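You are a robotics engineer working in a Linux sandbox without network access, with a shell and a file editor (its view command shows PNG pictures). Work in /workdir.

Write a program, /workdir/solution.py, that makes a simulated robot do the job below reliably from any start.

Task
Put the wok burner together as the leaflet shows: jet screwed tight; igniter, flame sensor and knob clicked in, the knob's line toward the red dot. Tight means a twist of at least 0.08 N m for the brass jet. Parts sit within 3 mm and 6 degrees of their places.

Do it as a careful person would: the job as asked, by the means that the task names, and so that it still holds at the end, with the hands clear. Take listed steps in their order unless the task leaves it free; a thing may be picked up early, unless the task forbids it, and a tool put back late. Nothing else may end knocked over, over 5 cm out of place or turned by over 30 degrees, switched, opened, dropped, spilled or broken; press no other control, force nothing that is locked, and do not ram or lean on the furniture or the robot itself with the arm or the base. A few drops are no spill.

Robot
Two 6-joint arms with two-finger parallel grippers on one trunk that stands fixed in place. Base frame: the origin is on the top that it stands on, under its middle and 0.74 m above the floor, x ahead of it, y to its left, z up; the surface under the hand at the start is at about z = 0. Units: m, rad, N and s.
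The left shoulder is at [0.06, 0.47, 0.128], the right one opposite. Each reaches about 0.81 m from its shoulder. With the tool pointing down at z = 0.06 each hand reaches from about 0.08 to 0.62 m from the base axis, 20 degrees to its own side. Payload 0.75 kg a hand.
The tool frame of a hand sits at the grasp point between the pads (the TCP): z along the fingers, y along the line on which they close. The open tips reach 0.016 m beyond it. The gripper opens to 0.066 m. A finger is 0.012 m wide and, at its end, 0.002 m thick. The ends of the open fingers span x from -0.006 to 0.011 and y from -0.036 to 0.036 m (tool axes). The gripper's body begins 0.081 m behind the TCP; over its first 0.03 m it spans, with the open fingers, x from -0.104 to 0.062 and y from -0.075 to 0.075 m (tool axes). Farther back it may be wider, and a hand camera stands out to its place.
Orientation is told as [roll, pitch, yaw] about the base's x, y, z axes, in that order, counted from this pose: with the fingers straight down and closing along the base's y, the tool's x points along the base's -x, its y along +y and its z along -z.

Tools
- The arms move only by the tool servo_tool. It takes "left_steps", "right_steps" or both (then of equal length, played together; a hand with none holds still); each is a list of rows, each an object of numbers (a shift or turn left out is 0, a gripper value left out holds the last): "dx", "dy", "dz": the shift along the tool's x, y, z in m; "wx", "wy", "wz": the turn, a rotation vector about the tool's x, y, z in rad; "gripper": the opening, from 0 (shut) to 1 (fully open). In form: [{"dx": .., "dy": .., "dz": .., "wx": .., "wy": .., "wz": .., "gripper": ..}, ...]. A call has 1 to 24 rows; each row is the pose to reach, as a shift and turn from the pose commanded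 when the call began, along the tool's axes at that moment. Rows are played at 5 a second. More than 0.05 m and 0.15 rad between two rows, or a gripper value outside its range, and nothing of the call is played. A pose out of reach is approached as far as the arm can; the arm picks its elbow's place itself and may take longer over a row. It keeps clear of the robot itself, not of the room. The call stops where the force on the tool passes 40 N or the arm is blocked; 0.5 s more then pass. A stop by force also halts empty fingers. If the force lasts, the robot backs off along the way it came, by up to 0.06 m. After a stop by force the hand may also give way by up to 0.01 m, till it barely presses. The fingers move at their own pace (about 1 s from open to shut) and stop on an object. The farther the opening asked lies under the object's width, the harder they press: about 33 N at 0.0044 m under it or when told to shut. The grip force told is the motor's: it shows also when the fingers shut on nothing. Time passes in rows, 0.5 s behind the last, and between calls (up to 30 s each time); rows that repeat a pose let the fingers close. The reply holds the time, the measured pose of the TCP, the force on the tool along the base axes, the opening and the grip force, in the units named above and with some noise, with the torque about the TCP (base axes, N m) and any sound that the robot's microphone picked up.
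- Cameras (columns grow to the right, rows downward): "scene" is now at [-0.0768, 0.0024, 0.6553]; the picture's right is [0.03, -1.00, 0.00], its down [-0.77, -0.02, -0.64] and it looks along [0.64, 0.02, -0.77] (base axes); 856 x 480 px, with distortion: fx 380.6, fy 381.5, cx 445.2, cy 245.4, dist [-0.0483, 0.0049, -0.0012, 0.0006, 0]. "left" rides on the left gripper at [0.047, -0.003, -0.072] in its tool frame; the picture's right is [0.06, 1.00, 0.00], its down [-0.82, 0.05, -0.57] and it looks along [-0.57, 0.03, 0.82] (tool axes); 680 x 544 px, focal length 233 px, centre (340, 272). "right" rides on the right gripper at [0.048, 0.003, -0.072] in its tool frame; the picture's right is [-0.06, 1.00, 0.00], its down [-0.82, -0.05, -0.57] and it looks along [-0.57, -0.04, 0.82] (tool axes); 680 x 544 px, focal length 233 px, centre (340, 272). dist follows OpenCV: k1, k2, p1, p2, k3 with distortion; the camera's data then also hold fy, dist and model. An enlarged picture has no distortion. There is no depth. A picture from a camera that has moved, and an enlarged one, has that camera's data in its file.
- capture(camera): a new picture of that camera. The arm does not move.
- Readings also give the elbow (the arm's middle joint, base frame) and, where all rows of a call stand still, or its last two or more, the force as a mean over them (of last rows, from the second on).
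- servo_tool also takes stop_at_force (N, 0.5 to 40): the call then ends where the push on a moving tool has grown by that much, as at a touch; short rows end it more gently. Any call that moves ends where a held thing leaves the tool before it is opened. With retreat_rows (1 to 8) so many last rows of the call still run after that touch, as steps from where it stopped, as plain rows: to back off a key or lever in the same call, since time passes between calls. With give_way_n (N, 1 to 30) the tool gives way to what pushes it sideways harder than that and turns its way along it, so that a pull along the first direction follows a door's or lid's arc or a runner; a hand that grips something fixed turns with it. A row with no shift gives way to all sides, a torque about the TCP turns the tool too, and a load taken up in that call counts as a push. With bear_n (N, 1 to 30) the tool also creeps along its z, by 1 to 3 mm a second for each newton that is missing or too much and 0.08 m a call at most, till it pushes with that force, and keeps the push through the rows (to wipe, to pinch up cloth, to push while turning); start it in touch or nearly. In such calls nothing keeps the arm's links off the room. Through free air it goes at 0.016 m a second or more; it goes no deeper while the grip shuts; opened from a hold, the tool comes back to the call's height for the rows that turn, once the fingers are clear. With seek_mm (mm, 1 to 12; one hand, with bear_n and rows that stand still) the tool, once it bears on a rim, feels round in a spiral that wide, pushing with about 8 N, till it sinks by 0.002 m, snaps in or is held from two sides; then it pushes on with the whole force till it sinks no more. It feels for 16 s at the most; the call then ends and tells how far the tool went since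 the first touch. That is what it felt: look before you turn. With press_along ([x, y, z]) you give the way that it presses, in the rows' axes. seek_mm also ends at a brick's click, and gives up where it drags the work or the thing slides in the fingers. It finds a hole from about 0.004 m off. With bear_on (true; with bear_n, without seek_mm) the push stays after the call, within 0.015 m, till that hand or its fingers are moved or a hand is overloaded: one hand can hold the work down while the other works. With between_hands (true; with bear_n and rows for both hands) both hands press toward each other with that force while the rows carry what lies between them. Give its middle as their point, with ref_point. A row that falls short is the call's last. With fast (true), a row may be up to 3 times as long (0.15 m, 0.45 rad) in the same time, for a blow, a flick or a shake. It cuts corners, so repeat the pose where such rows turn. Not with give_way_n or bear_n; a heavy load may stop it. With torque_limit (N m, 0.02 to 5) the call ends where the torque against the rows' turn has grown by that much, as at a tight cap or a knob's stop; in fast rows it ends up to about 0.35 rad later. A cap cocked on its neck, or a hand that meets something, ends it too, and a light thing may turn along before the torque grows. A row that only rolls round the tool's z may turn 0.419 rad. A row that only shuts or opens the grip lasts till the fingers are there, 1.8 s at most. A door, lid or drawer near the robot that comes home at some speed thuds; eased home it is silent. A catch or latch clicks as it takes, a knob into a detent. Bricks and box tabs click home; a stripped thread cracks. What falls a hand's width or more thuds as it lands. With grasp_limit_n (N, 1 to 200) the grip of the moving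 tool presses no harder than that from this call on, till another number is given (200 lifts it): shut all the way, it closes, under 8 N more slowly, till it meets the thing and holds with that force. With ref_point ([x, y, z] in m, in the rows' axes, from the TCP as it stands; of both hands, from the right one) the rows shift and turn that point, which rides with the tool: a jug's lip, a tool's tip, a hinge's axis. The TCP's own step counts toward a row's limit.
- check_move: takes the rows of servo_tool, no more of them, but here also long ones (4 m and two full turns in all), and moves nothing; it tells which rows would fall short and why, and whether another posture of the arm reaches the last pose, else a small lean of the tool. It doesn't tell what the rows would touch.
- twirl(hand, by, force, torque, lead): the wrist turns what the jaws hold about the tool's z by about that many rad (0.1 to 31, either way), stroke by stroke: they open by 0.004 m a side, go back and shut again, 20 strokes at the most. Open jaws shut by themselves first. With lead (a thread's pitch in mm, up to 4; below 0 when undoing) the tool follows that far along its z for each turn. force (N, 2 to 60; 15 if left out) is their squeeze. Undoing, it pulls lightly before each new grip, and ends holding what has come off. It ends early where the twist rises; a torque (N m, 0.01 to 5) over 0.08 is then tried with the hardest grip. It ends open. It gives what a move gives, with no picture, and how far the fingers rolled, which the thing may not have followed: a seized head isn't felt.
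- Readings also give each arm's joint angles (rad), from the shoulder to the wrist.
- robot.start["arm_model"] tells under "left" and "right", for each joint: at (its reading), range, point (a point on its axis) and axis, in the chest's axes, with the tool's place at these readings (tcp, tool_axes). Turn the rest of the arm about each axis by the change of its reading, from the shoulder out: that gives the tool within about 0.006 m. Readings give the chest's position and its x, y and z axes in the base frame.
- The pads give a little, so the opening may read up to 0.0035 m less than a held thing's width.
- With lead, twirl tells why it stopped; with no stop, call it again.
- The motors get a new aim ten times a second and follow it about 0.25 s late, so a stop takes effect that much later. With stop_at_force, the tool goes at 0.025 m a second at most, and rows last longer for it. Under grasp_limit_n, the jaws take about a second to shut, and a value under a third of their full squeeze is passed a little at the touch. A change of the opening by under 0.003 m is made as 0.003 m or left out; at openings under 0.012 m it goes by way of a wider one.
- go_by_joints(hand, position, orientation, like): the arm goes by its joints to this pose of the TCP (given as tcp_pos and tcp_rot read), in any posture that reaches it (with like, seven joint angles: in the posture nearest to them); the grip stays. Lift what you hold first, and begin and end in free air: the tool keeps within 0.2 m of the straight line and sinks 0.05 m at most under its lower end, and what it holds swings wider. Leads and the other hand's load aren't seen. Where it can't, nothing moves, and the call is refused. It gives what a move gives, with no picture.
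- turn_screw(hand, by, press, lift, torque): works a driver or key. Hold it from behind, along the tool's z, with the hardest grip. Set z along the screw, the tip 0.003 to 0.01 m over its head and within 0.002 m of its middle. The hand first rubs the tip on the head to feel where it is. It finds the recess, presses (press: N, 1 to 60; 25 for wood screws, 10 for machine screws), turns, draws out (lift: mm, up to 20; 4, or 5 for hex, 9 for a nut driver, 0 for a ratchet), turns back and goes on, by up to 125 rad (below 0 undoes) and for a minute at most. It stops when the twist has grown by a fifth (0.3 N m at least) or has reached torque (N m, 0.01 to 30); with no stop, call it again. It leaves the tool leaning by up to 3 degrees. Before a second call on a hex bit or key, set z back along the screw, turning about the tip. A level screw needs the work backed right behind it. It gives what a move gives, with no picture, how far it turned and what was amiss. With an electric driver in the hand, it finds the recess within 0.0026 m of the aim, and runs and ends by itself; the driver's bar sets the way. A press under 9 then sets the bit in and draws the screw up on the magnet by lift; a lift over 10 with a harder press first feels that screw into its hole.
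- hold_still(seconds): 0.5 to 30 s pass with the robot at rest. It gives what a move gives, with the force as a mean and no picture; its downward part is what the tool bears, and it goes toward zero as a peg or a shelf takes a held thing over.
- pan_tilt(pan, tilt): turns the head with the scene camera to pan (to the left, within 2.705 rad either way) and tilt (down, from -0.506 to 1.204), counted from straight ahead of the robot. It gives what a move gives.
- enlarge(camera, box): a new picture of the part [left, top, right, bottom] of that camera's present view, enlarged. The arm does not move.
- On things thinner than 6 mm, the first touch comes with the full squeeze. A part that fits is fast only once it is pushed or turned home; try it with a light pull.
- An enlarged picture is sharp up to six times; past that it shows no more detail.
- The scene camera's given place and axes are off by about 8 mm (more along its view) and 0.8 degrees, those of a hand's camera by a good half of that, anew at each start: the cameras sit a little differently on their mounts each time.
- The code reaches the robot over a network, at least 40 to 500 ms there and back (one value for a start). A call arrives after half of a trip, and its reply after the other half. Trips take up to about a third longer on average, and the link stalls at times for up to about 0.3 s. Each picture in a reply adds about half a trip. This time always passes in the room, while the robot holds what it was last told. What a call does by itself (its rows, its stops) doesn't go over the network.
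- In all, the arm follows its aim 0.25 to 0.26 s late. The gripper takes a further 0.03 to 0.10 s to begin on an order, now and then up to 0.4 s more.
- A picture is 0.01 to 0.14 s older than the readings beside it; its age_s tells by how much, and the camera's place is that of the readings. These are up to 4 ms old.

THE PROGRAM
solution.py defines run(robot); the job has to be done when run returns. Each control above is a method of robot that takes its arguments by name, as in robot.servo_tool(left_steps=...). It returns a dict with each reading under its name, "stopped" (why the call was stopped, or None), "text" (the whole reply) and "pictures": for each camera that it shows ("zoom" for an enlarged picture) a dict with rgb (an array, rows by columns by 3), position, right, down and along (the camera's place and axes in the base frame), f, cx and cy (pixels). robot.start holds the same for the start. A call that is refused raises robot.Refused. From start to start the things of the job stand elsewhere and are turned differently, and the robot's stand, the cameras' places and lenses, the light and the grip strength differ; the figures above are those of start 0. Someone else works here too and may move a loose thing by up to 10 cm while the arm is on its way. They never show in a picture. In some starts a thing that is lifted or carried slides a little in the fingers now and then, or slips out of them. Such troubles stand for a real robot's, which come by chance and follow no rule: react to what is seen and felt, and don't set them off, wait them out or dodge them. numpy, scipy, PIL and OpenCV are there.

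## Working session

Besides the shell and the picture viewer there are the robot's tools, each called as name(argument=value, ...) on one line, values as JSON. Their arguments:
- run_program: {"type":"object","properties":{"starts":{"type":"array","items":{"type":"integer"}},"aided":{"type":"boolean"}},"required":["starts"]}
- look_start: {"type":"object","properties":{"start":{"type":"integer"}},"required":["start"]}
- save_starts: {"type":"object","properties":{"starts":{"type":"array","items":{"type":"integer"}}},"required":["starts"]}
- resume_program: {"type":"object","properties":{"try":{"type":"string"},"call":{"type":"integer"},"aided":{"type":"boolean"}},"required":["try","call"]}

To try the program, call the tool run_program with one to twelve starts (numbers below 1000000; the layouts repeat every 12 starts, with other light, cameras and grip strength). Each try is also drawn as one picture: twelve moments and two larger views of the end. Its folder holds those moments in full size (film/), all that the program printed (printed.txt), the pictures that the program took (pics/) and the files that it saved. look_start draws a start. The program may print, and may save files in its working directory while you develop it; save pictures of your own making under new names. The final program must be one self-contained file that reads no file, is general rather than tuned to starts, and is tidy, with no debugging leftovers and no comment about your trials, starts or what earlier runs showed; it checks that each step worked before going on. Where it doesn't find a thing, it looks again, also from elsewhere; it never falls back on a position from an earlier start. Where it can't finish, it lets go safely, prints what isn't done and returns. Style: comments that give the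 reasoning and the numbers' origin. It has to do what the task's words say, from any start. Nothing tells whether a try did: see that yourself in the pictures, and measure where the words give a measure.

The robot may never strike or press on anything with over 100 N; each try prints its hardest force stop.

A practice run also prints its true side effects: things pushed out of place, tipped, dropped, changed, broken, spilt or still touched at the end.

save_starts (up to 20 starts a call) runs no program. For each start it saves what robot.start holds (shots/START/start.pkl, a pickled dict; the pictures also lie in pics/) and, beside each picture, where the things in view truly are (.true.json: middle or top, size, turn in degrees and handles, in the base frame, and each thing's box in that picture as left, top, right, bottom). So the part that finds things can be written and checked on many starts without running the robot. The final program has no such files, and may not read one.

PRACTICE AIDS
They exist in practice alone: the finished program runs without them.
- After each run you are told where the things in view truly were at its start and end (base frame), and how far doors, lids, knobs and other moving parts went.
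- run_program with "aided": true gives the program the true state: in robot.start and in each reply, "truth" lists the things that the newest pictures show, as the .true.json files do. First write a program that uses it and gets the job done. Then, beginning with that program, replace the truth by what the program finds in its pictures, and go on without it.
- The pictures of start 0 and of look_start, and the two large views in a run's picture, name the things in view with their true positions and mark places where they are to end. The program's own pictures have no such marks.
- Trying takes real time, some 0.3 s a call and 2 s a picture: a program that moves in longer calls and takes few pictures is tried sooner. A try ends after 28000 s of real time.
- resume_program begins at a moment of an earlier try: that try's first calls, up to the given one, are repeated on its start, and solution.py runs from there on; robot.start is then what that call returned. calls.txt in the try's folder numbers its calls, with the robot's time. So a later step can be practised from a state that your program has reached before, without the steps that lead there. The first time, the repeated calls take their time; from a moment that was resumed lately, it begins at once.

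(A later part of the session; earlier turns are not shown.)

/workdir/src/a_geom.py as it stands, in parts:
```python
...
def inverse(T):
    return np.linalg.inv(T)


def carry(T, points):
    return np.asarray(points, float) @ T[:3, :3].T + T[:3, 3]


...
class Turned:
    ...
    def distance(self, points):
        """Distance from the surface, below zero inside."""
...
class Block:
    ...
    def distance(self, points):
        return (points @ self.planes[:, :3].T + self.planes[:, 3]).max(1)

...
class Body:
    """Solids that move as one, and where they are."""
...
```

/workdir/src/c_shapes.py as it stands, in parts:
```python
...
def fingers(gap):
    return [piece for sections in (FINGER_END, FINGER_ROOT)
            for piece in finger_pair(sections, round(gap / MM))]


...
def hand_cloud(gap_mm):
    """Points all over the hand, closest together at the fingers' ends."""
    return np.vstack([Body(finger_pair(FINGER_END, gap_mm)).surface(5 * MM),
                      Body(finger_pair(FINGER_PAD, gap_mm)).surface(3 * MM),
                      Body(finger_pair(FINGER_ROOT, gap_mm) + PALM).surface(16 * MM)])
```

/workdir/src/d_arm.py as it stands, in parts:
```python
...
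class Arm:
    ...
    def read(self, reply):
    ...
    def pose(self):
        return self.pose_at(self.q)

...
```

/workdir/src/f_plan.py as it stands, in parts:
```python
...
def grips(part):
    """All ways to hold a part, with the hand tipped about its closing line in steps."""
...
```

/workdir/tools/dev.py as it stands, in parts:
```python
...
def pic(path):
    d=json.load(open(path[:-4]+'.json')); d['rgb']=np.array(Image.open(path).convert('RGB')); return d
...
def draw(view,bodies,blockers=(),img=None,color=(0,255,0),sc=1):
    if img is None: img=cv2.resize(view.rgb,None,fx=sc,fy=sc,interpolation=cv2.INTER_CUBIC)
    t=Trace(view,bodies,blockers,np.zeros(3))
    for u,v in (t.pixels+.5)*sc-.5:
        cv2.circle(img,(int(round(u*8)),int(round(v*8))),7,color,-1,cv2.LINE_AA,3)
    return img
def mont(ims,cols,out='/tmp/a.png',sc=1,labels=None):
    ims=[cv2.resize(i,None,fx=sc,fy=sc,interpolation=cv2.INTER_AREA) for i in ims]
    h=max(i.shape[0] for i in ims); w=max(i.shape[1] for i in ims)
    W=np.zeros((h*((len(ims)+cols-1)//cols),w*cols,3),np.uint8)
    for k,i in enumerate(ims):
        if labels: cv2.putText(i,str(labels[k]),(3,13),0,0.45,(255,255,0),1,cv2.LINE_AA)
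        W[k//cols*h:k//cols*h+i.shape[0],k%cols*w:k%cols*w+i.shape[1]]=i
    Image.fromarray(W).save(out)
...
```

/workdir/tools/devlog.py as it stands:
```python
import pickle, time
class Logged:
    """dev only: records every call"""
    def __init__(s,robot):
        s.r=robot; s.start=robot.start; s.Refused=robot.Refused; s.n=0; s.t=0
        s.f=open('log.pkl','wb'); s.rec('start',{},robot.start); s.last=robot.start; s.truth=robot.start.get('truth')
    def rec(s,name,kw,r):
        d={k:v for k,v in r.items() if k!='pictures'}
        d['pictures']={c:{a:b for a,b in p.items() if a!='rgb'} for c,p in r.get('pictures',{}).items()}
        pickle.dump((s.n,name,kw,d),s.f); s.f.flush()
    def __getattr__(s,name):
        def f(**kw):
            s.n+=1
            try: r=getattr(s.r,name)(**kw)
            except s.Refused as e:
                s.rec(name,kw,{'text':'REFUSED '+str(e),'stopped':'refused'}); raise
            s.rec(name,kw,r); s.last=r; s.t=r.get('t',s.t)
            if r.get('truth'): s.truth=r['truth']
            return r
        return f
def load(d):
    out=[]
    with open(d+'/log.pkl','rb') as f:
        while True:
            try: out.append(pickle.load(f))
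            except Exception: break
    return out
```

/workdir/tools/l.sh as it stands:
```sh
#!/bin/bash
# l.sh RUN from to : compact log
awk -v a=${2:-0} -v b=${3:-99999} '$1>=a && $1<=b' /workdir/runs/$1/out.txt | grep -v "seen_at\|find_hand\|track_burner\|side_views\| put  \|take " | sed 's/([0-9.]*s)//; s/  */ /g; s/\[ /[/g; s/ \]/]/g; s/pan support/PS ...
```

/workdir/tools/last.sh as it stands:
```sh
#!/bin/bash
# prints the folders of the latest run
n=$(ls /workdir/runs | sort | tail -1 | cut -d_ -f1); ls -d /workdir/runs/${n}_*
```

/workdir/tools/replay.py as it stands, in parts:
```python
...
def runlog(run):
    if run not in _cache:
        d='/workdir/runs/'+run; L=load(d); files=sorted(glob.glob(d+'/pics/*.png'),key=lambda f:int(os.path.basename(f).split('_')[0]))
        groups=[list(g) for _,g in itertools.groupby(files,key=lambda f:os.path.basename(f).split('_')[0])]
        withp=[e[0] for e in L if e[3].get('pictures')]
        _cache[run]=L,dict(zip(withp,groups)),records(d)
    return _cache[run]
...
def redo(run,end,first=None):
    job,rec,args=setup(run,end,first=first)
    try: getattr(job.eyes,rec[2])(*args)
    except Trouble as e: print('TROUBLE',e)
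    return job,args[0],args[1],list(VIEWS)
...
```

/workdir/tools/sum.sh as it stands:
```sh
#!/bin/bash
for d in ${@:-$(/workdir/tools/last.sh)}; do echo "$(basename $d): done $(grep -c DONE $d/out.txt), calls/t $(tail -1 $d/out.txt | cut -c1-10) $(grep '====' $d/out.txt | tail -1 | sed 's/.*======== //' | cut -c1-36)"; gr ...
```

```bash
cd /workdir && cp -r src bak/src_028 && W=120 tools/sum.sh | grep -v "survey"; W=190 tools/l.sh 028_start156 60 330 | head -90
```

```text
028_start156: done 4, calls/t 1237  1004 burner head FAILED wall 1530 0.09/31
 367   416 RECOVER Stopped: the right arm was stopped (right hand): the force on the tool passed its limit at 57 N (the 
 451   465 RECOVER Stopped: the right arm was stopped (right hand): the force on the tool passed its limit at 50 N (the 
 537   516 RECOVER Stopped: the right arm was stopped (right hand): the force on the tool passed its limit at 48 N (the 
 628   571 RECOVER Stopped: the right arm was stopped (right hand): the force on the tool passed its limit at 49 N (the 
 715   624 RECOVER Stopped: the right arm was stopped (right hand): the force on the tool passed its limit at 47 N (the 
 807   679 RECOVER Stopped: the right arm was stopped (right hand): the force on the tool passed its limit at 50 N (the 
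 901   735 RECOVER Stopped: the right arm was stopped (right hand): the force on the tool passed its limit at 50 N (the 
 994   789 RECOVER Stopped: the right arm was stopped (right hand): the force on the tool passed its limit at 48 N (the 
1237  1004 RECOVER Trouble: the burner head is not where it was seen
028_start157: done 15, calls/t 1021  1197 knob DONE wall 1797 0.65/811 0.69/44
 702   844 RECOVER Trouble: the pan support has slipped out of the right hand
 871  1029 put   (0.2s)  !!the pan support has slipped out of the right hand
 871  1029 RECOVER Trouble: the pan support has slipped out of the right hand
028_start158: done 15, calls/t 1059  1521 knob DONE wall 2154 0.66/786 0.73/54
028_start159: done 15, calls/t  956  1053 knob DONE wall 1710 0.68/781 0.76/49
 412   505 RECOVER Trouble: the flame ring is not where it was seen
028_start160: done 15, calls/t 1055  1392 knob DONE wall 2063 0.64/816 0.72/46
 782  1057 RECOVER Stopped: the right arm was stopped (right hand): the force on the tool passed its limit at 41 N (the 
 892  1211 put   (0.8s)  !!the bezel has slipped out of the right hand
 892  1211 RECOVER Trouble: the bezel has slipped out of the right hand
028_start161: done 15, calls/t 1138  1308 knob DONE wall 1990 0.65/865 0.75/50
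 490   578 put   (0.5s)  !!the flame ring has slipped out of the left hand
 490   578 RECOVER Trouble: the flame ring has slipped out of the left hand
 714   832 RECOVER Stopped: the left arm was stopped (left hand): the force on the tool passed its limit at 44 N (the re
 820   961 RECOVER Stopped: the right arm was stopped (right hand): the force on the tool passed its limit at 40 N (the 
 848   994 RECOVER Trouble: the fingers shut to 0 mm on the pan support
028_start162: done 15, calls/t 1145  1158 knob DONE wall 1780 0.66/771 0.70/53
028_start163: done 15, calls/t 1118  1320 knob DONE wall 2017 0.67/800 0.73/51
 582   706 RECOVER Trouble: the fingers shut to 17 mm on the centre disc
 859  1018 RECOVER Stopped: the right arm was stopped (right hand): the force on the tool passed its limit at 40 N (the 
 884  1048 RECOVER Trouble: the pan support has slipped out of the right hand
028_start164: done 15, calls/t 1008  1376 knob DONE wall 1994 0.65/818 0.72/47
 733  1044 RECOVER Stopped: the right arm was stopped (right hand): the force on the tool passed its limit at 40 N (the 
028_start165: done 15, calls/t  961   973 knob DONE wall 1636 0.67/819 0.70/53
 466   509 put   (0.4s)  !!the cover ring has slipped out of the left hand
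 466   509 RECOVER Trouble: the cover ring has slipped out of the left hand
028_start166: done 15, calls/t 1192  1471 knob DONE wall 2152 0.61/670 0.71/54
028_start167: done 15, calls/t  969  1321 knob DONE wall 1893 0.62/751 0.69/50
 60 85 travel right miss [1.1 -0.3 0.2 -0. -0.2 -0.2] 
 64 91 travel right miss [0.2 0.8 -0.5 -0.1 0.1 -0.3] 
 74 97 survey 0.71/374 
 74 97 leg jet n359 tot 5.9 room [12. 4.] | R th23 [lean22 c0.3] [lean23 c2.6] 
 75 109 travel right miss [-0.5 -1. -2. -0.2 0.3 -0.1] 
 76 109 inspect right jet at [-148. -229.8 -45.1] tilt 0.2 yaw 107.8 ERR [-2.1 0.2 -0.6] tilt 0/0 0.41/175 
 78 112 move right miss [-0.6 -1. -1.5 -0.4 0.3 0.] F[1.5, 0.1, 4.0] gap 30.0 
 79 112 inspect right jet at [-147.9 -230.2 -44.9] tilt 0.3 yaw 107.8 ERR [-2.1 -0.2 -0.4] tilt 0/0 0.66/175 
 81 114 move right miss [-0.2 0. 0.3 -0. -0.2 -0.1] F[1.3, 0.6, 5.5] gap 30.0 
 82 116 jaws F[-0.4, 0.6, -0.5] gap 16.6 
 83 117 feel right miss [-0.2 0.3 -0.2 0. -0.1 0.6] F[-2.1, 0.6, -6.4] gap 16.6 
 84 120 travel right miss [0.9 0.6 0.1 -0.1 -0.2 0.2] 
 88 120 measure right jet at [0.3 0.8 27.6] tilt 0.4 yaw 60.2 ERR [0.1 -0.8 0.1] tilt 0/0 inhand [0.7 0.1 -0.3 -0.3 0.4 -0.] 0.69/335 
 104 138 approach right miss [1.2 -0.1 2.6 0.2 -0.2 -0.1] F[2.3, 1.9, 3.9] gap 16.6 
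 108 138 measure right jet at [1.2 0.4 17.6] tilt 0.4 yaw 59.9 ERR [-0.1 -0.3 0.1] tilt 0/1 inhand [0.6 0.1 -0.2 -0.3 0.3 -0.] 0.65/336 
 124 157 approach right miss [-0.1 -0.2 0.8 -0.2 -0. 0.] F[1.7, 2.2, 3.9] gap 16.6 
 128 157 measure right jet at [0.1 0. 15.7] tilt 0.3 yaw 60.1 ERR [-0.4 -0.5 -0.8] tilt 0/0 inhand [0.6 0.1 -0.1 -0.1 0.1 -0.1] 0.63/334 
 129 160 feel right miss [1. 1.3 9.1 0.4 -0.5 0.] F[1.0, 2.4, 15.5] gap 16.6 
 130 162 feel right miss [-0.1 -0.2 -3.2 -0.1 -0.1 -0.1] F[-0.5, -0.7, -6.2] gap 16.6 
 134 162 measure right jet at [-0.6 -0.9 16.4] tilt 5.1 yaw 60.0 ERR [-0.7 0.3 -0.1] tilt 5/5 inhand [1.3 0.1 -0.8 0. 5.2 -0.2] 0.62/336 
 138 168 approach right miss [0. 0.1 -0.1 0. -0.1 -0.1] F[1.9, 1.7, 3.5] gap 16.6 
 142 168 measure right jet at [-0. 0.2 14.9] tilt 0.1 yaw 60.0 ERR [-0.3 -0.3 -0.6] tilt 0/0 inhand [1.4 0.1 -0.9 0. 5.2 -0.2] 0.62/333 
 143 171 feel right miss [-0.1 -0.3 6. 0.1 -0.2 -0.1] F[-1.2, -2.6, 14.7] gap 16.6 
 144 173 jaws F[0.3, 0.2, -1.5] gap 21.6 
 146 175 move right miss [-0.1 0.4 -0.2 -0.1 0. -0.] F[7.4, 13.1, -0.6] gap 21.6 
 150 175 measure right jet at [0. -0. 6.8] tilt 0.1 yaw 60.0 ERR [-0.4 -0.5 -0.7] tilt 0/0 0.71/516 
 152 184 travel left miss [1.6 -1. 0.8 -0.1 -0.2 -0.1] 
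 156 184 measure left jet at [0. 0. 6.8] tilt 0.2 yaw 60.0 ERR [-0.5 -0.5 -0.7] tilt 0/0 0.70/604 
 164 194 approach left miss [0.4 0.3 0.4 0. -0.3 -0.2] F[1.9, -2.3, 4.0] gap 30.0 
 167 200 jaws F[-3.8, 6.1, 0.0] gap 16.6 
 168 205 roll False q6 -2.59 tq [-0.33, -0.13, 0.01] gf 30.0 [-0.7 0.3 8.] F[-2.9, 5.4, -1.4] gap 16.6 
 169 206 jaws F[-0.1, 1.1, -1.4] gap 29.6 
 172 214 jaws F[-2.1, 3.0, 0.6] gap 16.4 
 173 219 roll False q6 -2.59 tq [-0.02, 0.14, 0.07] gf 29.5 [1.5 -0.7 11.6] F[-1.5, 3.5, 0.0] gap 16.4 
 174 221 jaws F[-3.0, 3.8, -2.4] gap 30.4 
 177 228 jaws F[-1.8, 3.3, -1.4] gap 16.6 
 178 235 roll False q6 -2.59 tq [-0.18, -0.12, 0.07] gf 29.6 [-0.4 0.3 8.] F[2.1, -2.7, 1.0] gap 16.6 
 179 236 jaws F[-3.3, 3.1, -1.9] gap 29.6 
 182 244 jaws F[-2.1, 2.7, 0.4] gap 16.6 
 183 248 roll True q6 -0.81 tq [-0.25, -0.09, -0.19] gf 29.7 [0.3 0.3 9.9] F[-2.5, 4.5, 0.8] gap 16.8 stopped in row 17 (left hand): the torque grew by the amount asked; the commanded pose i
 184 249 jaws F[2.1, -3.1, -4.3] gap 29.8 
 187 256 jaws F[-2.5, 3.0, -0.1] gap 16.6 
 188 257 roll True q6 2.47 tq [-0.15, 0.03, -0.11] gf 29.7 [-0. -0.4 11.5] F[0.1, 0.6, 0.0] gap 16.8 stopped in row 3 (left hand): the torque grew by the amount asked; the commanded pose is 
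 189 258 jaws F[1.5, -1.4, -5.0] gap 29.6 
 193 264 move left miss [0.2 -0. -0.9 0.1 0.1 0.] F[-0.1, 1.9, -6.4] gap 29.6 
 197 264 measure left jet at [0. 0. 3.8] tilt 0.2 yaw 60.0 ERR [-0.5 -0.5 -0.7] tilt 0/0 0.67/602 
 197 264 install ======== jet DONE wall 442 0.67/602 
 204 270 survey 0.78/282 
 204 270 leg igniter n317 tot 9.0 room [12. 12.] | R th90 [lean0 c0.0] [-140. -55. 6.][lean0 c0.3] | L th-45 [lean45 c1.6] [lean-45 c1.0] 
 205 283 travel right miss [0.6 -0.8 -0.4 0.2 0.3 0.2] 
 206 283 inspect right igniter at [-121.5 -213.4 -39.5] tilt 89.4 yaw 23.6 ERR [-2.1 0.4 -0.3] tilt 89/90 0.53/172 
 208 286 move right miss [0.2 -0.2 -0.2 -0.2 -0. 0.2] F[1.7, 0.6, 4.9] gap 24.6 
 209 286 inspect right igniter at [-121.5 -213.5 -39.1] tilt 89.2 yaw 23.7 ERR [-2.2 0.3 0.1] tilt 89/90 0.52/172 
 211 288 move right miss [-0.5 -0.3 0.6 0. 0.1 0.1] F[0.8, 1.7, 4.7] gap 24.6 
 212 290 jaws F[-0.4, -0.1, 0.0] gap 10.7 
 213 291 feel right miss [-0.8 -1.1 -0.7 -0.2 0.3 0.1] F[-1.5, 0.1, -7.4] gap 10.7 
 214 294 travel right miss [0.5 -3.2 -2.9 -0.5 0.2 -0.] 
 218 294 measure right igniter at [-139.2 -57.9 18.5] tilt 91.2 yaw -134.8 ERR [-0.2 0.7 -0.] tilt 91/91 inhand [-0.4 0.1 0.4 0.1 0.7 -0.1] 0.58/361 
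 220 297 move right miss [0.3 -0.4 -0. -0. 0.1 0.2] F[4.8, 8.1, 2.3] gap 10.7 
 221 299 feel right miss [0.2 -0. 0.3 0. 0.1 0.2] F[1.7, 3.9, 5.8] gap 10.7 
 222 300 jaws F[1.0, 2.8, 0.5] gap 23.7 
 224 302 move right miss [-0.1 -0.2 -0.3 -0.1 0.1 -0.] F[-0.4, -1.6, -6.1] gap 23.7 
 228 302 measure right igniter at [-139.6 -55.3 5.5] tilt 90.0 yaw 170.3 ERR [-0.3 0.4 -0.6] tilt 90/90 0.62/513 
 228 302 leg igniter n34 tot 5.3 room [12. 12.] | L th60 [lean-30 c0.7] [lean60 c1.6] 
 230 313 travel left miss [-0.5 0.7 -0.8 0. 0.2 0.2] 
 231 313 inspect left igniter at [-139.5 -55.3 5.7] tilt 90.1 yaw -150.1 ERR [-0.3 0.4 -0.4] tilt 90/90 0.42/166 
 233 315 move left miss [0. -0.1 0.6 0.1 0. -0.2] F[2.3, -1.6, 3.2] gap 23.9 
 234 315 inspect left igniter at [-139.1 -55.1 6.1] tilt 89.6 yaw 30.0 ERR [0.1 0.6 0.1] tilt 90/90 0.46/170 
 236 318 move left miss [0.2 -0. 0.5 -0. -0. -0.2] F[2.7, -2.6, 3.6] gap 23.9 
 237 319 jaws F[-2.7, 3.1, -0.4] gap 10.7 
 238 321 feel left miss [-0.7 0. -0.5 0.1 0.3 -0.] F[-1.0, 1.2, -6.4] gap 10.7 
 240 327 travel left miss [0.1 -0.4 0.2 -0. -0.2 0.2] 
 244 327 measure left igniter at [-0.5 67.7 28.8] tilt 0.5 yaw -120.0 ERR [0.5 -0.1 -0.3] tilt 1/0 inhand [-0. 0.1 1.4 -0.1 0.5 0.1] 0.62/453 
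 252 337 approach left miss [-0.5 -0.2 0.2 0.2 0. -0.2] F[1.2, -1.1, 3.1] gap 10.7 
 256 337 measure left igniter at [-0.9 69.2 17.4] tilt 0.2 yaw -120.3 ERR [0.5 -0.5 0.3] tilt 0/0 inhand [0. 0.1 1.3 -0.1 0.6 0.2] 0.64/453 
 260 343 approach left miss [0.4 -0.1 0.5 0. -0.1 0.1] F[3.1, -1.9, 3.3] gap 10.7 
 264 343 measure left igniter at [0.1 69. 17.7] tilt 0.1 yaw -120.0 ERR [0.5 -0.7 -0.4] tilt 0/0 inhand [0. 0.1 1.3 -0.1 0.7 0.1] 0.64/453 
 265 347 feel left miss [0.2 0.1 4.2 -0.4 0.1 0.1] F[3.1, 0.4, 7.5] gap 10.7 
 266 348 jaws F[-2.9, 0.3, -1.8] gap 23.7 
 268 350 move left miss [-0.9 -0. -1. 0.2 0.2 -0.1] F[-1.2, -0.4, -5.6] gap 23.7 
 272 350 measure left igniter at [0.1 68.7 3.] tilt 0.3 yaw -119.9 ERR [0.4 0.1 -0.1] tilt 0/0 0.63/445 
 273 357 travel left miss [-0.2 0.5 0. 0.1 -0. -0.1] 
 277 357 measure left igniter at [0.2 68.8 2.9] tilt 0.4 yaw -119.9 ERR [0.4 0.2 -0.2] tilt 0/0 0.60/455 
 281 362 approach left miss [0.2 -0.1 -0.3 -0.1 -0. -0.1] F[1.5, -1.9, 5.1] gap 5.5 
 282 365 feel left miss [0.3 -0.2 1.7 -0.1 -0.1 -0.1] F[2.5, -3.3, 10.1] gap 5.5 
 283 366 push 6 [0.4 68.7 35.6] F[5.8, -6.5, 16.1] gap 5.5 
 284 368 push 10 [-0. 69.2 34.7] F[6.1, -6.4, 18.7] gap 5.5 heard: snap 
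 287 371 move left miss [0.6 0.1 -0.3 0. -0.1 0.] F[0.0, 0.4, -6.5] gap 5.5 
 291 371 measure left igniter at [0.1 68.9 1.8] tilt 0.5 yaw -119.9 ERR [0.3 -0.7 -0.3] tilt 0/0 0.58/456 
 291 371 install ======== igniter DONE wall 592 0.58/456 
```

```bash
cd /workdir && W=190 tools/l.sh 028_start156 292 385; echo; W=150 tools/l.sh 028_start156 995 1240 | grep -v "move\|jaws\|travel"
```

```text
 298 376 survey 0.78/283 
 353 376 leg flame sensor n796 tot 13.6 room [12. 12.] | R th-135 [lean-21 c2.4] [-140. 35. 6.][lean-45 c2.1] | L th52 [lean-38 c1.8] [lean52 c1.3] 
 354 403 travel right miss [0.9 -0.3 0.8 0.3 -0. 0.] 
 355 403 inspect right flame sensor at [-153.7 -425.7 -39.2] tilt 112.8 yaw -104.9 ERR [-4. -0.3 -0.2] tilt 113/114 0.54/173 
 357 406 move right miss [0.4 0.2 -0.2 0.2 -0.2 0.] F[-0.5, 1.8, 5.4] gap 23.9 
 358 406 inspect right flame sensor at [-153.7 -425.5 -38.8] tilt 113.1 yaw -104.9 ERR [-4. -0.1 0.] tilt 113/114 0.52/172 
 360 408 move right miss [1.3 1.4 3.2 -0. -0.4 0.4] F[0.7, 4.8, 28.8] gap 24.1 
 367 416 approach right miss [2.4 4.9 7.8 0.5 -0.2 0.1] F[1.3, 1.9, 9.7] gap 24.1 stopped (right hand): the force on the tool passed its limit at 57 N (the readings are from after the stop);
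 367 416 RECOVER Stopped: the right arm was stopped (right hand): the force on the tool passed its limit at 57 N (the readings are from after the stop); the commanded pose is now the measure
 368 417 jaws F[1.6, 0.3, 7.1] gap 29.2 
 371 419 move right miss [0.3 -0.5 -0.2 -0. -0.1 0.1] F[1.2, -0.6, -7.9] gap 29.2 
 378 422 survey flame sensor? ERR [-4. -0.1 -0.3] tilt 113/113 0.78/283 
 380 432 travel right miss [-1. -1.3 -4. -0.4 0.3 0.] 
 381 432 inspect right flame sensor at [-153.5 -425.5 -38.8] tilt 113.4 yaw -104.9 ERR [-3.6 -0.1 -0.1] tilt 113/113 0.53/165 

1005 796 survey flame sensor? ERR [-4. -0.2 -0.4] tilt 113/113 0.78/283 
1008 806 inspect right flame sensor at [-153.7 -425.6 -39.] tilt 113.3 yaw -105.8 ERR [-3.8 -0.2 -0.2] tilt 113/113 0.53/165 
1077 806 leg flame sensor n943 tot 20.0 room [12. 12.] | R th158 [lean45 c5.0] [-140. 34. 6.][lean68 c6.0] | L th52 [lean-38 c1.8] [lean52 c1.3] 
1079 833 inspect right flame sensor at [-153.3 -425.2 -38.2] tilt 114.7 yaw 106.4 ERR [-3.8 0.6 0.] tilt 115/113 0.42/133 
1082 835 inspect right flame sensor at [-153.8 -426.3 -38.9] tilt 113.7 yaw 107.7 ERR [-4.2 -0.7 -0.3] tilt 114/113 0.65/137 
1086 841 feel right miss [0.6 0.3 0.1 -0.3 0. -0.] F[-0.4, -2.7, -7.0] gap 10.7 
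1091 846 measure right flame sensor at [-140.3 34.4 15.7] tilt 90.2 yaw -99.5 ERR [0.1 0.7 -0.4] tilt 90/90 inhand [1.8 0.3 -0.5 0.7 0.6 0.2] 0.68/207
1094 851 feel right miss [0.1 0.5 1.7 0.3 -0.3 0.2] F[1.5, -8.8, 3.2] gap 10.7 
1101 855 measure right flame sensor at [-139.3 34.7 5.6] tilt 90.0 yaw 90.2 ERR [0. 1.2 -0.5] tilt 90/90 0.71/441 
1101 855 leg flame sensor n24 tot 5.7 room [12. 12.] | L th60 [lean-30 c0.7] [lean60 c2.0] 
1105 871 inspect left flame sensor at [-139.3 35.2 6.3] tilt 90.0 yaw 35.1 ERR [-0. 1.7 0.3] tilt 90/90 0.47/171 
1108 874 inspect left flame sensor at [-139.8 35.1 5.8] tilt 89.6 yaw 30.7 ERR [-0.5 1.6 -0.1] tilt 90/90 0.51/170 
1114 880 approach left miss [0.9 0. 1. -0.1 -0.2 -0.1] F[2.0, -1.3, 5.1] gap 24.6 
1116 883 feel left miss [-0.9 0.7 -0.8 0.1 0.4 0.] F[-1.3, 1.3, -6.3] gap 10.7 
1121 889 measure left flame sensor at [-0.2 -69.6 29.1] tilt 0.9 yaw -120.3 ERR [-0.6 0.1 -0.] tilt 1/1 inhand [0.9 0.1 2.6 -0.2 -0.5 0.2] 0.62/446 
1133 903 approach left miss [-0.6 0.2 -1.8 0.2 0.2 -0.] F[-1.6, 0.5, 2.2] gap 10.7 
1137 903 measure left flame sensor at [-0.9 -68.8 15.5] tilt 0.5 yaw -119.9 ERR [-1.1 -0.5 0.4] tilt 0/0 inhand [1. 0.3 2.6 -0.3 -0.1 0.4] 0.61/444 
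1141 908 approach left miss [0.3 -0.3 1.1 -0.3 -0.3 -0.2] F[3.2, -1.4, 3.9] gap 10.7 
1145 908 measure left flame sensor at [-0.1 -69.6 18.3] tilt 0.4 yaw -120.2 ERR [-0.4 -0.1 0.2] tilt 0/1 inhand [0.9 0.3 2.6 -0.4 -0.1 0.5] 0.60/448 
1146 912 feel left miss [0.3 -0.3 4.4 -0.5 0.1 0.2] F[-5.8, 4.4, 5.4] gap 10.7 
1153 916 measure left flame sensor at [0.1 -69. 2.9] tilt 0.0 yaw -119.8 ERR [-1.2 -0.6 -0.2] tilt 0/0 0.66/446 
1159 924 measure right flame sensor at [0.1 -69.1 3.] tilt 0.1 yaw -119.8 ERR [-1.2 -0.7 -0.1] tilt 0/0 0.69/458 
1167 934 approach right miss [0.2 -0. -1.6 -0. 0.1 0.1] F[-2.2, -3.1, 1.4] gap 4.6 
1168 937 feel right miss [0.5 -0.2 2.4 0.1 -0. -0.3] F[7.4, 11.7, 7.9] gap 4.8 
1169 938 push 6 [0.2 -69.4 36.4] F[7.3, 11.6, 16.0] gap 4.8 
1170 939 push 10 [-0.4 -69.8 36.4] F[0.3, 1.0, 15.6] gap 4.8 
1171 940 push 14 [-0.7 -70.1 36.2] F[3.8, 3.7, 17.6] gap 4.8 
1172 942 push 18 [-0.5 -69.6 35.6] F[10.6, 16.6, 24.3] gap 4.8 heard: snap 
1179 945 measure right flame sensor at [-0. -69. 1.8] tilt 0.1 yaw -119.8 ERR [-0.4 -0.7 -0.3] tilt 0/0 0.68/457 
1179 945 install ======== flame sensor DONE wall 1441 0.68/457 
1186 950 survey 0.78/283 
1186 950 leg mixing tube n14 tot 3.1 room [12. 12.] | L th-0 [lean0 c0.0] [lean0 c0.1] 
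1188 957 inspect left mixing tube at [-96.1 214.6 -44.9] tilt 0.3 yaw -6.1 ERR [1.6 0.9 0.1] tilt 0/0 0.76/429 
1191 959 inspect left mixing tube at [-96. 214.8 -44.9] tilt 0.4 yaw -6.1 ERR [1.7 1.1 0.1] tilt 0/0 0.76/424 
1195 965 feel left miss [-0.3 0.5 0. 0.1 0.1 0.] F[-1.4, -0.2, -8.0] gap 50.8 
1200 970 measure left mixing tube at [-0.9 -0.2 20.9] tilt 0.6 yaw -120.2 ERR [-0.3 -0.7 -0.1] tilt 1/1 inhand [0.5 0. 1.1 -0.1 -0.1 0.3] 0.72/967 
1204 976 approach left miss [-0.1 -0.4 0.5 -0.1 -0.2 -0.1] F[3.0, -2.2, 3.6] gap 50.6 
1208 976 measure left mixing tube at [-0.6 -0.7 10.9] tilt 0.3 yaw -120.4 ERR [-0.1 -0.2 -0.1] tilt 0/0 inhand [0.5 0. 1.1 -0.1 -0.2 0.3] 0.71/973 
1216 986 approach left miss [-0.1 -0.1 0.8 -0.1 -0.2 0.] F[3.7, -3.8, 4.8] gap 50.6 
1220 986 measure left mixing tube at [-0.5 -0.2 11.] tilt 0.2 yaw -120.3 ERR [0.1 0.2 0.] tilt 0/0 inhand [0.5 0. 1.2 -0.1 -0.2 0.3] 0.72/973 
1221 990 feel left miss [0. 0.3 2.2 -0.2 -0.3 0.] F[4.8, -5.6, 10.3] gap 50.6 
1228 993 measure left mixing tube at [-0.5 0.2 -0.4] tilt 0.2 yaw -120.3 ERR [0.1 -0.4 -0.4] tilt 0/0 0.64/905 
1228 993 install ======== mixing tube DONE wall 1514 0.64/905 
1235 998 survey 0.78/281 
1235 998 leg burner head n2 tot 3.1 room [12. 12.] | L th7 [lean7 c0.0] [lean8 c0.0] 
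1237 1004 inspect burner head none 0.08/719 !!the burner head is not where it was seen
1237 1004 RECOVER Trouble: the burner head is not where it was seen
1237 1004 install ======== burner head FAILED wall 1530 0.08/719 
1237 1004 END 
```

```bash
cd /workdir && cat > /tmp/p3.py <<'E'
__name__='x'; exec(open('/workdir/tools/replay.py').read())
job,arm,p,vs=redo('028_start156',358)
L,files,R=runlog('028_start156')
im=draw(vs[0],[p,job.bench.tops],[arm.fingers()]); draw(vs[0],[Body(fingers(arm.gap)[:2],arm.pose)],[],im,(0,200,255))
print([ (n,L[n][1],L[n][2].get('camera')) for n in files if 350<n<382])
for n in range(359,368): print(n,L[n][1],L[n][3]['right_tcp_pos'],L[n][3]['right_ft_force'],L[n][3]['right_torque'])
arm.read(L[360][3]); H=inverse(job.bench.burner)@arm.pose; print(H[:3,:3],H[:3,3]/MM); print((inverse(job.bench.burner)@p.T)[:3,2], carry(inverse(job.bench.burner),p.centre)/MM)
c=hand_cloud(24); d=job.bench.tops.distance(carry(arm.pose,c),.05); k=d.argsort()[:5]; print(d[k]/MM,c[k]/MM)
mont([im]+[pic(files[n][0])['rgb'] for n in(372,) if n in files],2)
E
python3 /tmp/p3.py; ls runs/028_start156/film
```

```text
 358     0    seen_at right [-0.   0.  -0.8 -0.   0.  -0. ] left [-0.  -0.  -0.6 -0.   0.   0. ]
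 358     0 inspect right flame sensor at [-153.7 -425.5  -38.8] tilt 113.1 yaw -104.9 ERR [-4.  -0.1  0. ] tilt 113/114 0.65/168 0.52/172 (0.1s) 
[(355, 'enlarge', 'right'), (358, 'enlarge', 'right'), (373, 'enlarge', 'scene'), (374, 'enlarge', 'scene'), (375, 'enlarge', 'scene'), (376, 'enlarge', 'scene'), (377, 'enlarge', 'scene'), (378, 'enlarge', 'scene'), (381, 'enlarge', 'right')]
359 go_by_joints [0.1868, -0.384, 0.0194] [1.1, 5.0, 28.2] [-0.02, 0.58, -0.14]
360 hold_still [0.1868, -0.3842, 0.0192] [0.7, 4.8, 28.8] [-0.08, 0.61, -0.15]
361 go_by_joints [0.186, -0.3824, 0.0259] [-0.2, -0.7, -7.1] [0.14, -0.14, 0.06]
362 hold_still [0.1862, -0.3821, 0.0262] [0.6, -0.7, -7.9] [0.17, -0.18, 0.06]
363 go_by_joints [0.1866, -0.3842, 0.0192] [-1.3, 3.1, 32.3] [-0.07, 0.63, -0.12]
364 hold_still [0.1866, -0.3845, 0.0189] [-1.3, 2.8, 31.9] [-0.06, 0.59, -0.16]
365 go_by_joints [0.1866, -0.3821, 0.0265] [0.3, -1.9, -7.4] [0.16, -0.15, 0.08]
366 hold_still [0.1867, -0.3819, 0.027] [0.4, -0.3, -7.5] [0.16, -0.13, 0.07]
367 go_by_joints [0.1878, -0.3809, 0.0236] [1.3, 1.9, 9.7] [0.26, 0.13, -0.02]
[[-0.24 -0.97 -0.1 ]
 [-0.9   0.26 -0.36]
 [ 0.37 -0.   -0.93]] [-158.04 -443.71  -44.79]
[-0.25 -0.89 -0.39] [-158.94 -444.01  -46.95]
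[1.41 2.12 2.42 2.76 3.08] [[-7.56 15.16 -4.2 ]
 [-7.56 12.48 -4.2 ]
 [-6.59 14.8  -4.09]
 [-6.76 12.33 -4.5 ]
 [-5.95 12.6  -5.5 ]]
00_0s.png
01_29s.png
02_65s.png
03_115s.png
04_162s.png
05_235s.png
06_333s.png
07_460s.png
08_598s.png
09_750s.png
10_877s.png
11_1005s.png
```

View /tmp/a.png

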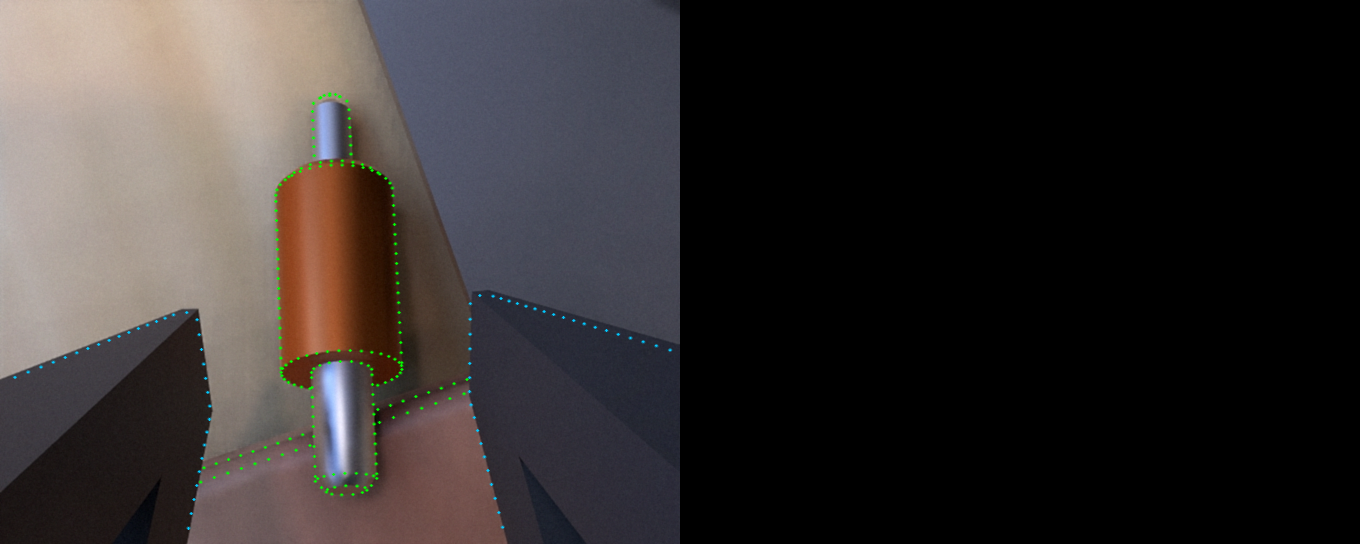

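```bash
cd /workdir && for a in "160 765 790" "161 695 720" "161 800 850" "163 570 585" "163 840 890" "164 715 740"; do set -- $a; echo "--- $1"; W=175 tools/l.sh 028_start$1 $2 $3 | grep -v "RECOVER\|install" | sed 's/the force on the tool passed its limit//'; done
```

```text
--- 160
 765 1038 move right miss [1.7 -0.1 2.1 -0.1 -0.3 0.] F[10.6, 15.9, 0.6] gap 21.8 
 769 1038 measure right PS at [76.5 77. -0.8] tilt 0.5 yaw 45.1 ERR [-0.2 1.7 -0.8] tilt 1/0 0.59/237 
 776 1045 survey 0.80/282 
 776 1045 leg PS n2 tot 5.3 room [12. 12.] | R th23 [lean23 c1.3] [lean23 c1.0] 
 777 1052 travel right miss [-0.6 -1.9 1.1 0. 0.1 -0.3] 
 778 1052 inspect right PS at [111.6 -246.7 -45.9] tilt 0.1 yaw -0.0 ERR [3.2 0.8 -0.9] tilt 0/0 0.07/147 
 780 1055 move right miss [1.3 2.9 13.1 1.1 -0.9 -0.3] F[5.5, -0.3, 19.5] gap 36.4 
 781 1055 inspect right PS at [111.7 -248.2 -45.4] tilt 7.2 yaw 0.3 ERR [3.5 0. -0.8] tilt 7/7 0.04/125 
 782 1057 move right miss [3.4 -7.1 31.3 3.2 -2. -0.7] F[4.4, -0.1, 5.0] gap 36.2 stopped (right hand):  at 41 N (the readings are from a
 783 1059 jaws F[11.4, 1.6, 3.1] gap 41.3 
 785 1061 move right miss [-0.4 -0.4 0.3 -0. 0.1 0.1] F[-0.2, 1.2, -5.6] gap 41.1 
--- 161
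 695 809 approach right miss [0. 0. -0.8 -0.1 0.2 0.1] F[12.0, 21.4, 1.9] gap 9.7 
 699 809 measure right PS at [-76.9 -76.7 19.5] tilt 0.2 yaw -135.0 ERR [0.2 0.1 -0.6] tilt 0/0 inhand [-1.1 -0.6 3.8 0.6 -2.4 -0.] 0.64/441 
 700 814 feel right miss [0.4 -0.1 3.2 0.2 -0.1 0.1] F[10.8, 16.5, 4.1] gap 9.7 
 701 816 jaws F[0.6, 1.2, -1.5] gap 21.7 
 703 818 move right miss [0.2 -0. 0.1 0.2 -0.1 0.] F[-10.2, -17.6, -6.8] gap 21.7 
 707 818 measure right PS at [-76.4 -76.4 -0.9] tilt 0.2 yaw -135.4 ERR [-0.5 0.3 -0.9] tilt 0/0 0.67/429 
 707 818 leg PS n10 tot 5.2 room [12. 12.] | L th23 [lean23 c1.0] [lean23 c1.1] 
 709 828 travel left miss [1.2 3. 3. -0. -0.3 -0.1] 
 710 828 inspect left PS at [-76.7 -76.4 -0.8] tilt 0.9 yaw -135.3 ERR [-0.2 -0. -0.9] tilt 1/0 0.16/92 
 712 830 move left miss [-0.6 0.6 13.1 -1.1 -0.5 0.1] F[-9.3, 17.3, 6.5] gap 36.3 
 713 830 inspect left PS at [-77.7 -75.9 -0.3] tilt 3.6 yaw -135.1 ERR [-0.8 0.4 -0.6] tilt 4/2 0.18/86 
 714 832 move left miss [-5.6 6. 29.5 -2. -1.2 0.8] F[2.5, -7.6, 6.0] gap 36.1 stopped (left hand):  at 44 N (the readings are from after
 715 834 jaws F[0.8, -3.3, -2.3] gap 41.0 
 717 836 move left miss [0. 0.3 -0.4 -0. -0.1 0.] F[0.5, 1.0, -5.5] gap 41.0 
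--- 161
 800 940 feel right miss [1.4 0.6 3.1 0.3 -0.3 -0.3] F[4.2, 5.8, 7.6] gap 9.7 
 801 942 jaws F[3.3, 4.0, -0.8] gap 21.7 
 803 944 move right miss [0.4 -0.4 0.4 -0.1 -0.1 0.1] F[13.0, 19.4, 1.6] gap 21.7 
 807 944 measure right PS at [76.8 76.2 -1.1] tilt 0.2 yaw 45.0 ERR [0.4 -0.3 -1.] tilt 0/0 0.64/243 
 814 950 survey 0.85/281 
 814 950 leg PS n2 tot 5.3 room [12. 12.] | R th23 [lean23 c1.3] [lean23 c1.0] 
 815 956 travel right miss [-2. -0.4 1.8 -0. -0.1 -0.1] 
 816 956 inspect right PS at [107.9 -250.4 -46.8] tilt 0.7 yaw -0.3 ERR [-0. 0.5 -1.8] tilt 1/0 0.10/148 
 818 959 move right miss [1.1 3.8 13.4 1.2 -1. -0.4] F[-4.5, -2.4, 15.5] gap 36.3 
 819 959 inspect right PS at [108.2 -251.6 -46.4] tilt 7.4 yaw -0.0 ERR [-0.7 -0.3 -1.8] tilt 7/6 0.11/121 
 820 961 move right miss [3. -5.8 31.6 2.7 -1.6 -0.4] F[8.0, 1.0, 8.1] gap 36.3 stopped (right hand):  at 40 N (the readings are from aft
 821 962 jaws F[9.0, 4.4, -0.7] gap 41.2 
 823 964 move right miss [0.7 -0.3 4. 0.1 -0.5 0.] F[4.2, 2.3, -3.0] gap 41.2 
 830 968 survey PS? ERR [-0.7 0.7 -1.8] tilt 7/6 0.85/281 
 831 974 travel right miss [-1.2 -0.5 -11.2 -0.6 1.1 -0.] 
 832 974 inspect right PS at [109.2 -250.1 -44.7] tilt 4.6 yaw -0.6 ERR [0.1 0.6 -0.1] tilt 5/6 0.38/167 
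 832 974 leg PS n4 tot 6.3 room [12. 12.] | R th23 [lean18 c2.3] [lean23 c1.0] 
 833 978 travel right miss [-1.2 0.3 -11.4 -0.8 1.2 -0.2] 
 834 978 inspect right PS at [108.4 -252.7 -46.4] tilt 8.0 yaw 0.2 ERR [-0.3 -0.1 -1.8] tilt 8/6 0.11/131 
 836 981 move right miss [1.2 -6. -9.4 -0.6 0.7 -0.1] F[-11.3, -9.9, 1.7] gap 36.0 
 837 981 inspect right PS at [108.4 -252.8 -46.4] tilt 8.4 yaw -0.1 ERR [-0.4 0.2 -1.9] tilt 8/6 0.06/85 
 839 984 move right miss [3.4 -11.5 1.7 -0.6 -0.2 0.2] F[0.3, -11.6, 12.0] gap 36.2 
 847 993 approach right miss [3.3 -11.2 3.4 -1.6 -0.8 1.2] F[-2.7, -20.0, 17.8] gap 36.9 
 848 994 jaws F[-6.0, -7.1, -1.2] gap 0.0 
 849 996 jaws F[-11.0, -10.0, -2.9] gap 6.0 
--- 163
 570 692 move right miss [-0.5 0. -0.1 0. -0.1 -0.] F[0.7, 1.6, 2.2] gap 58.0 
 571 692 inspect right centre disc at [-52.3 -225. -42.] tilt 12.5 yaw 53.3 ERR [1.7 -1. 2.6] tilt 12/0 0.55/277 
 573 695 move right miss [1.5 0.3 3. -0.3 -0.1 -0.7] F[8.2, 9.2, 14.8] gap 57.5 
 581 704 approach right miss [2.1 0.5 3.3 0.3 -0.2 0.] F[11.0, 9.3, 14.9] gap 58.0 
 582 706 jaws F[-2.7, -0.7, 10.2] gap 16.8 
 583 708 jaws F[-0.2, -0.9, -1.3] gap 21.9 
 585 710 move right miss [-0.5 0.7 -0.7 0.2 -0.1 -0.] F[-5.7, -4.5, -2.4] gap 21.6 
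--- 163
 840 1000 jaws F[-1.6, 1.3, -2.4] gap 21.6 
 842 1002 move left miss [0.7 0.6 0.5 0.1 -0.1 -0.1] F[2.4, -3.9, -4.6] gap 21.6 
 846 1002 measure left PS at [76.5 76.2 -0.9] tilt 0.3 yaw 44.9 ERR [-0.3 1.1 -0.8] tilt 0/0 0.73/362 
 853 1008 survey 0.74/279 
 853 1008 leg PS n2 tot 5.3 room [12. 12.] | R th23 [lean23 c1.3] [lean23 c1.0] 
 854 1013 travel right miss [0. 0.5 -0.3 -0. 0.2 -0.] 
 855 1013 inspect right PS at [108.5 -251. -45.4] tilt 0.6 yaw -0.6 ERR [2.3 1.2 -0.4] tilt 1/0 0.11/153 
 857 1016 move right miss [2. 3.2 12.2 1.4 -0.8 -0.6] F[4.6, 1.0, 19.2] gap 35.9 
 858 1016 inspect right PS at [108.3 -252.3 -45.1] tilt 7.6 yaw -0.2 ERR [2.3 0.5 -0.6] tilt 8/6 0.10/123 
 859 1018 move right miss [4.3 -5.7 31.1 3.1 -1.9 -0.4] F[5.8, 1.6, 8.5] gap 36.1 stopped (right hand):  at 40 N (the readings are from a
 860 1019 jaws F[8.2, 1.9, 2.2] gap 40.9 
 862 1021 move right miss [-0.5 0.8 -0.8 0.1 -0. -0.] F[-0.3, 0.6, -6.1] gap 40.9 
 869 1025 survey PS? ERR [2.3 0.5 -0.6] tilt 8/6 0.75/279 
 870 1031 travel right miss [-1.7 -0.7 -6.6 -0.6 0.8 -0.1] 
 871 1031 inspect right PS at [102.6 -246.8 -50.5] tilt 4.7 yaw 0.7 ERR [-0.5 2.8 -4.1] tilt 5/6 0.39/157 
 871 1031 leg PS n32 tot 7.2 room [12. 12.] | R th7 [lean11 c0.2] [-76. -76. 0.][lean8 c0.1] | L th30 [lean30 c0.4] [lean30 c0.4] 
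 872 1034 travel right miss [-0.4 0.1 -7.6 -0.8 0.8 -0.] 
 873 1034 inspect right PS at [107.7 -251.4 -45.3] tilt 5.7 yaw -0.2 ERR [2.2 0.2 -0.3] tilt 6/6 0.55/133 
 875 1037 move right miss [-1.9 -0.2 -1.2 -0. 0.2 0.3] F[13.2, 9.6, 0.3] gap 21.6 
 876 1037 inspect right PS at [107.2 -251.5 -45.7] tilt 5.9 yaw -0.2 ERR [1.9 0.2 -0.6] tilt 6/6 0.53/130 
 878 1040 move right miss [-0.9 -0.6 -8.3 -0.6 0.7 0.3] F[1.2, 1.2, 4.6] gap 21.6 
 882 1044 approach right miss [-0.5 0.2 -0.8 -0.2 -0. 0.2] F[2.1, 0.5, 4.8] gap 21.6 
 883 1046 jaws F[3.9, 3.2, 1.0] gap 9.7 
 884 1048 feel right miss [0.3 -0.1 2.1 0. -0.1 0.1] F[3.0, 2.6, 1.2] gap 0.0 stopped in row 6 (right hand): the held thing left the tool; the commanded pose is now the measur
 885 1050 jaws F[3.4, 2.9, -3.7] gap 6.0 
 887 1052 move right miss [-0.1 0.1 0.1 0.1 -0.1 -0.1] F[-12.2, -9.4, -3.4] gap 6.0 
--- 164
 716 1023 move left miss [0.5 0.3 -1.7 -0. -0. -0.] F[-4.1, 6.2, -5.1] gap 21.8 
 720 1023 measure left PS at [76.9 76.3 -1.1] tilt 0.6 yaw 45.1 ERR [0.7 -0.2 -1.] tilt 1/0 0.70/352 
 727 1031 survey 0.78/281 
 727 1031 leg PS n2 tot 5.4 room [12. 12.] | R th23 [lean23 c1.3] [lean23 c1.1] 
 728 1038 travel right miss [-1.2 1.1 1.1 -0. 0.2 -0.2] 
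 729 1038 inspect right PS at [108.3 -249.3 -46.1] tilt 0.2 yaw -0.6 ERR [-0.7 1.1 -1.2] tilt 0/0 0.10/149 
 731 1042 move right miss [1. 3.6 13.4 1.1 -0.5 -0.3] F[3.3, -0.4, 19.2] gap 36.6 
 732 1042 inspect right PS at [108.6 -251.1 -45.7] tilt 7.3 yaw -0.3 ERR [-0.3 0.3 -1.1] tilt 7/7 0.07/108 
 733 1044 move right miss [3.1 -6.5 31.8 2.9 -1.2 -0.4] F[6.5, 1.6, 6.5] gap 36.3 stopped (right hand):  at 40 N (the readings are from a
 734 1045 jaws F[12.7, 5.5, 2.1] gap 41.4 
 736 1048 move right miss [-0.5 0.9 -0.8 0.1 0.2 -0.2] F[0.5, 0.9, -5.9] gap 41.1 
```

```bash
cd /workdir && python3 - <<'E'
exec(open('/workdir/tools/dev.py').read())
p=kit()[9]; b=p.at(np.eye(4))
for g in grips(p):
    th=np.arctan2(-g.G[2,0],-g.G[2,2])/DEG
    if g.width>.02 and abs(th)<50 and g.G[0,1]>0:
        c=hand_cloud(24); print('%.0f'%th,(g.G[:3,3]/MM).round(1),g.cost,[round(b.distance(carry(g.G@pose(-k*MM*Z),hand_cloud(gap)),.02).min()/MM,1) for gap,k in((24,0),(36,0),(36,15),(36,30),(36,45))])
E
```

```text
-45 [-0.   3.5 43.5] 0.5 [np.float64(-0.2), np.float64(1.3), np.float64(1.9), np.float64(7.7), np.float64(18.3)]
-45 [-0.   0.7 46.3] 1.3 [np.float64(-0.2), np.float64(0.6), np.float64(1.5), np.float64(10.6), np.float64(20.0)]
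-45 [ 0.  -0.7 47.7] 1.7000000000000002 [np.float64(-0.2), np.float64(1.0), np.float64(2.2), np.float64(12.0), np.float64(20.0)]
-38 [-0.  3. 43.] 0.5 [np.float64(-0.5), np.float64(-0.5), np.float64(-0.3), np.float64(4.9), np.float64(14.0)]
-38 [ 0.  -0.6 47.8] 1.7000000000000002 [np.float64(-0.7), np.float64(-0.7), np.float64(0.7), np.float64(8.5), np.float64(17.6)]
23 [-0.   0.4 47.9] 1.7000000000000002 [np.float64(-1.0), np.float64(-1.0), np.float64(-4.3), np.float64(0.9), np.float64(11.1)]
45 [-0.   0.7 47.7] 1.7000000000000002 [np.float64(-1.0), np.float64(-1.0), np.float64(2.2), np.float64(12.0), np.float64(20.0)]
-45 [-0.   3.5 32.5] 1.0 [np.float64(-0.2), np.float64(4.5), np.float64(5.8), np.float64(7.7), np.float64(18.3)]
-45 [-0.   0.7 35.3] 1.8 [np.float64(-0.2), np.float64(5.4), np.float64(5.8), np.float64(10.6), np.float64(20.0)]
-45 [ 0.  -0.7 36.7] 2.2 [np.float64(-0.2), np.float64(5.8), np.float64(5.8), np.float64(12.0), np.float64(20.0)]
-38 [-0.  3. 32.] 1.0 [np.float64(-0.2), np.float64(1.4), np.float64(4.4), np.float64(5.3), np.float64(14.0)]
-38 [-0.   0.6 35.2] 1.8 [np.float64(-0.2), np.float64(1.9), np.float64(4.7), np.float64(7.3), np.float64(16.4)]
-38 [ 0.  -0.6 36.8] 2.2 [np.float64(-0.2), np.float64(3.1), np.float64(4.6), np.float64(8.5), np.float64(17.6)]
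-30 [-0.   2.5 31.7] 1.0 [np.float64(-1.1), np.float64(-1.1), np.float64(1.1), np.float64(2.8), np.float64(9.3)]
-30 [-0.   0.5 35.1] 1.8 [np.float64(-0.4), np.float64(-0.4), np.float64(1.6), np.float64(3.8), np.float64(11.3)]
-30 [ 0.  -0.5 36.9] 2.2 [np.float64(-0.8), np.float64(-0.8), np.float64(2.3), np.float64(4.8), np.float64(12.3)]
38 [-0.   0.6 36.8] 2.2 [np.float64(-1.4), np.float64(-1.4), np.float64(3.2), np.float64(8.5), np.float64(17.6)]
45 [ 0.  -3.5 32.5] 1.0 [np.float64(-0.2), np.float64(-0.1), np.float64(4.2), np.float64(7.7), np.float64(18.3)]
45 [ 0.  -0.7 35.3] 1.8 [np.float64(-0.2), np.float64(1.0), np.float64(5.1), np.float64(10.6), np.float64(20.0)]
45 [-0.   0.7 36.7] 2.2 [np.float64(-0.2), np.float64(1.6), np.float64(5.8), np.float64(12.0), np.float64(20.0)]
```

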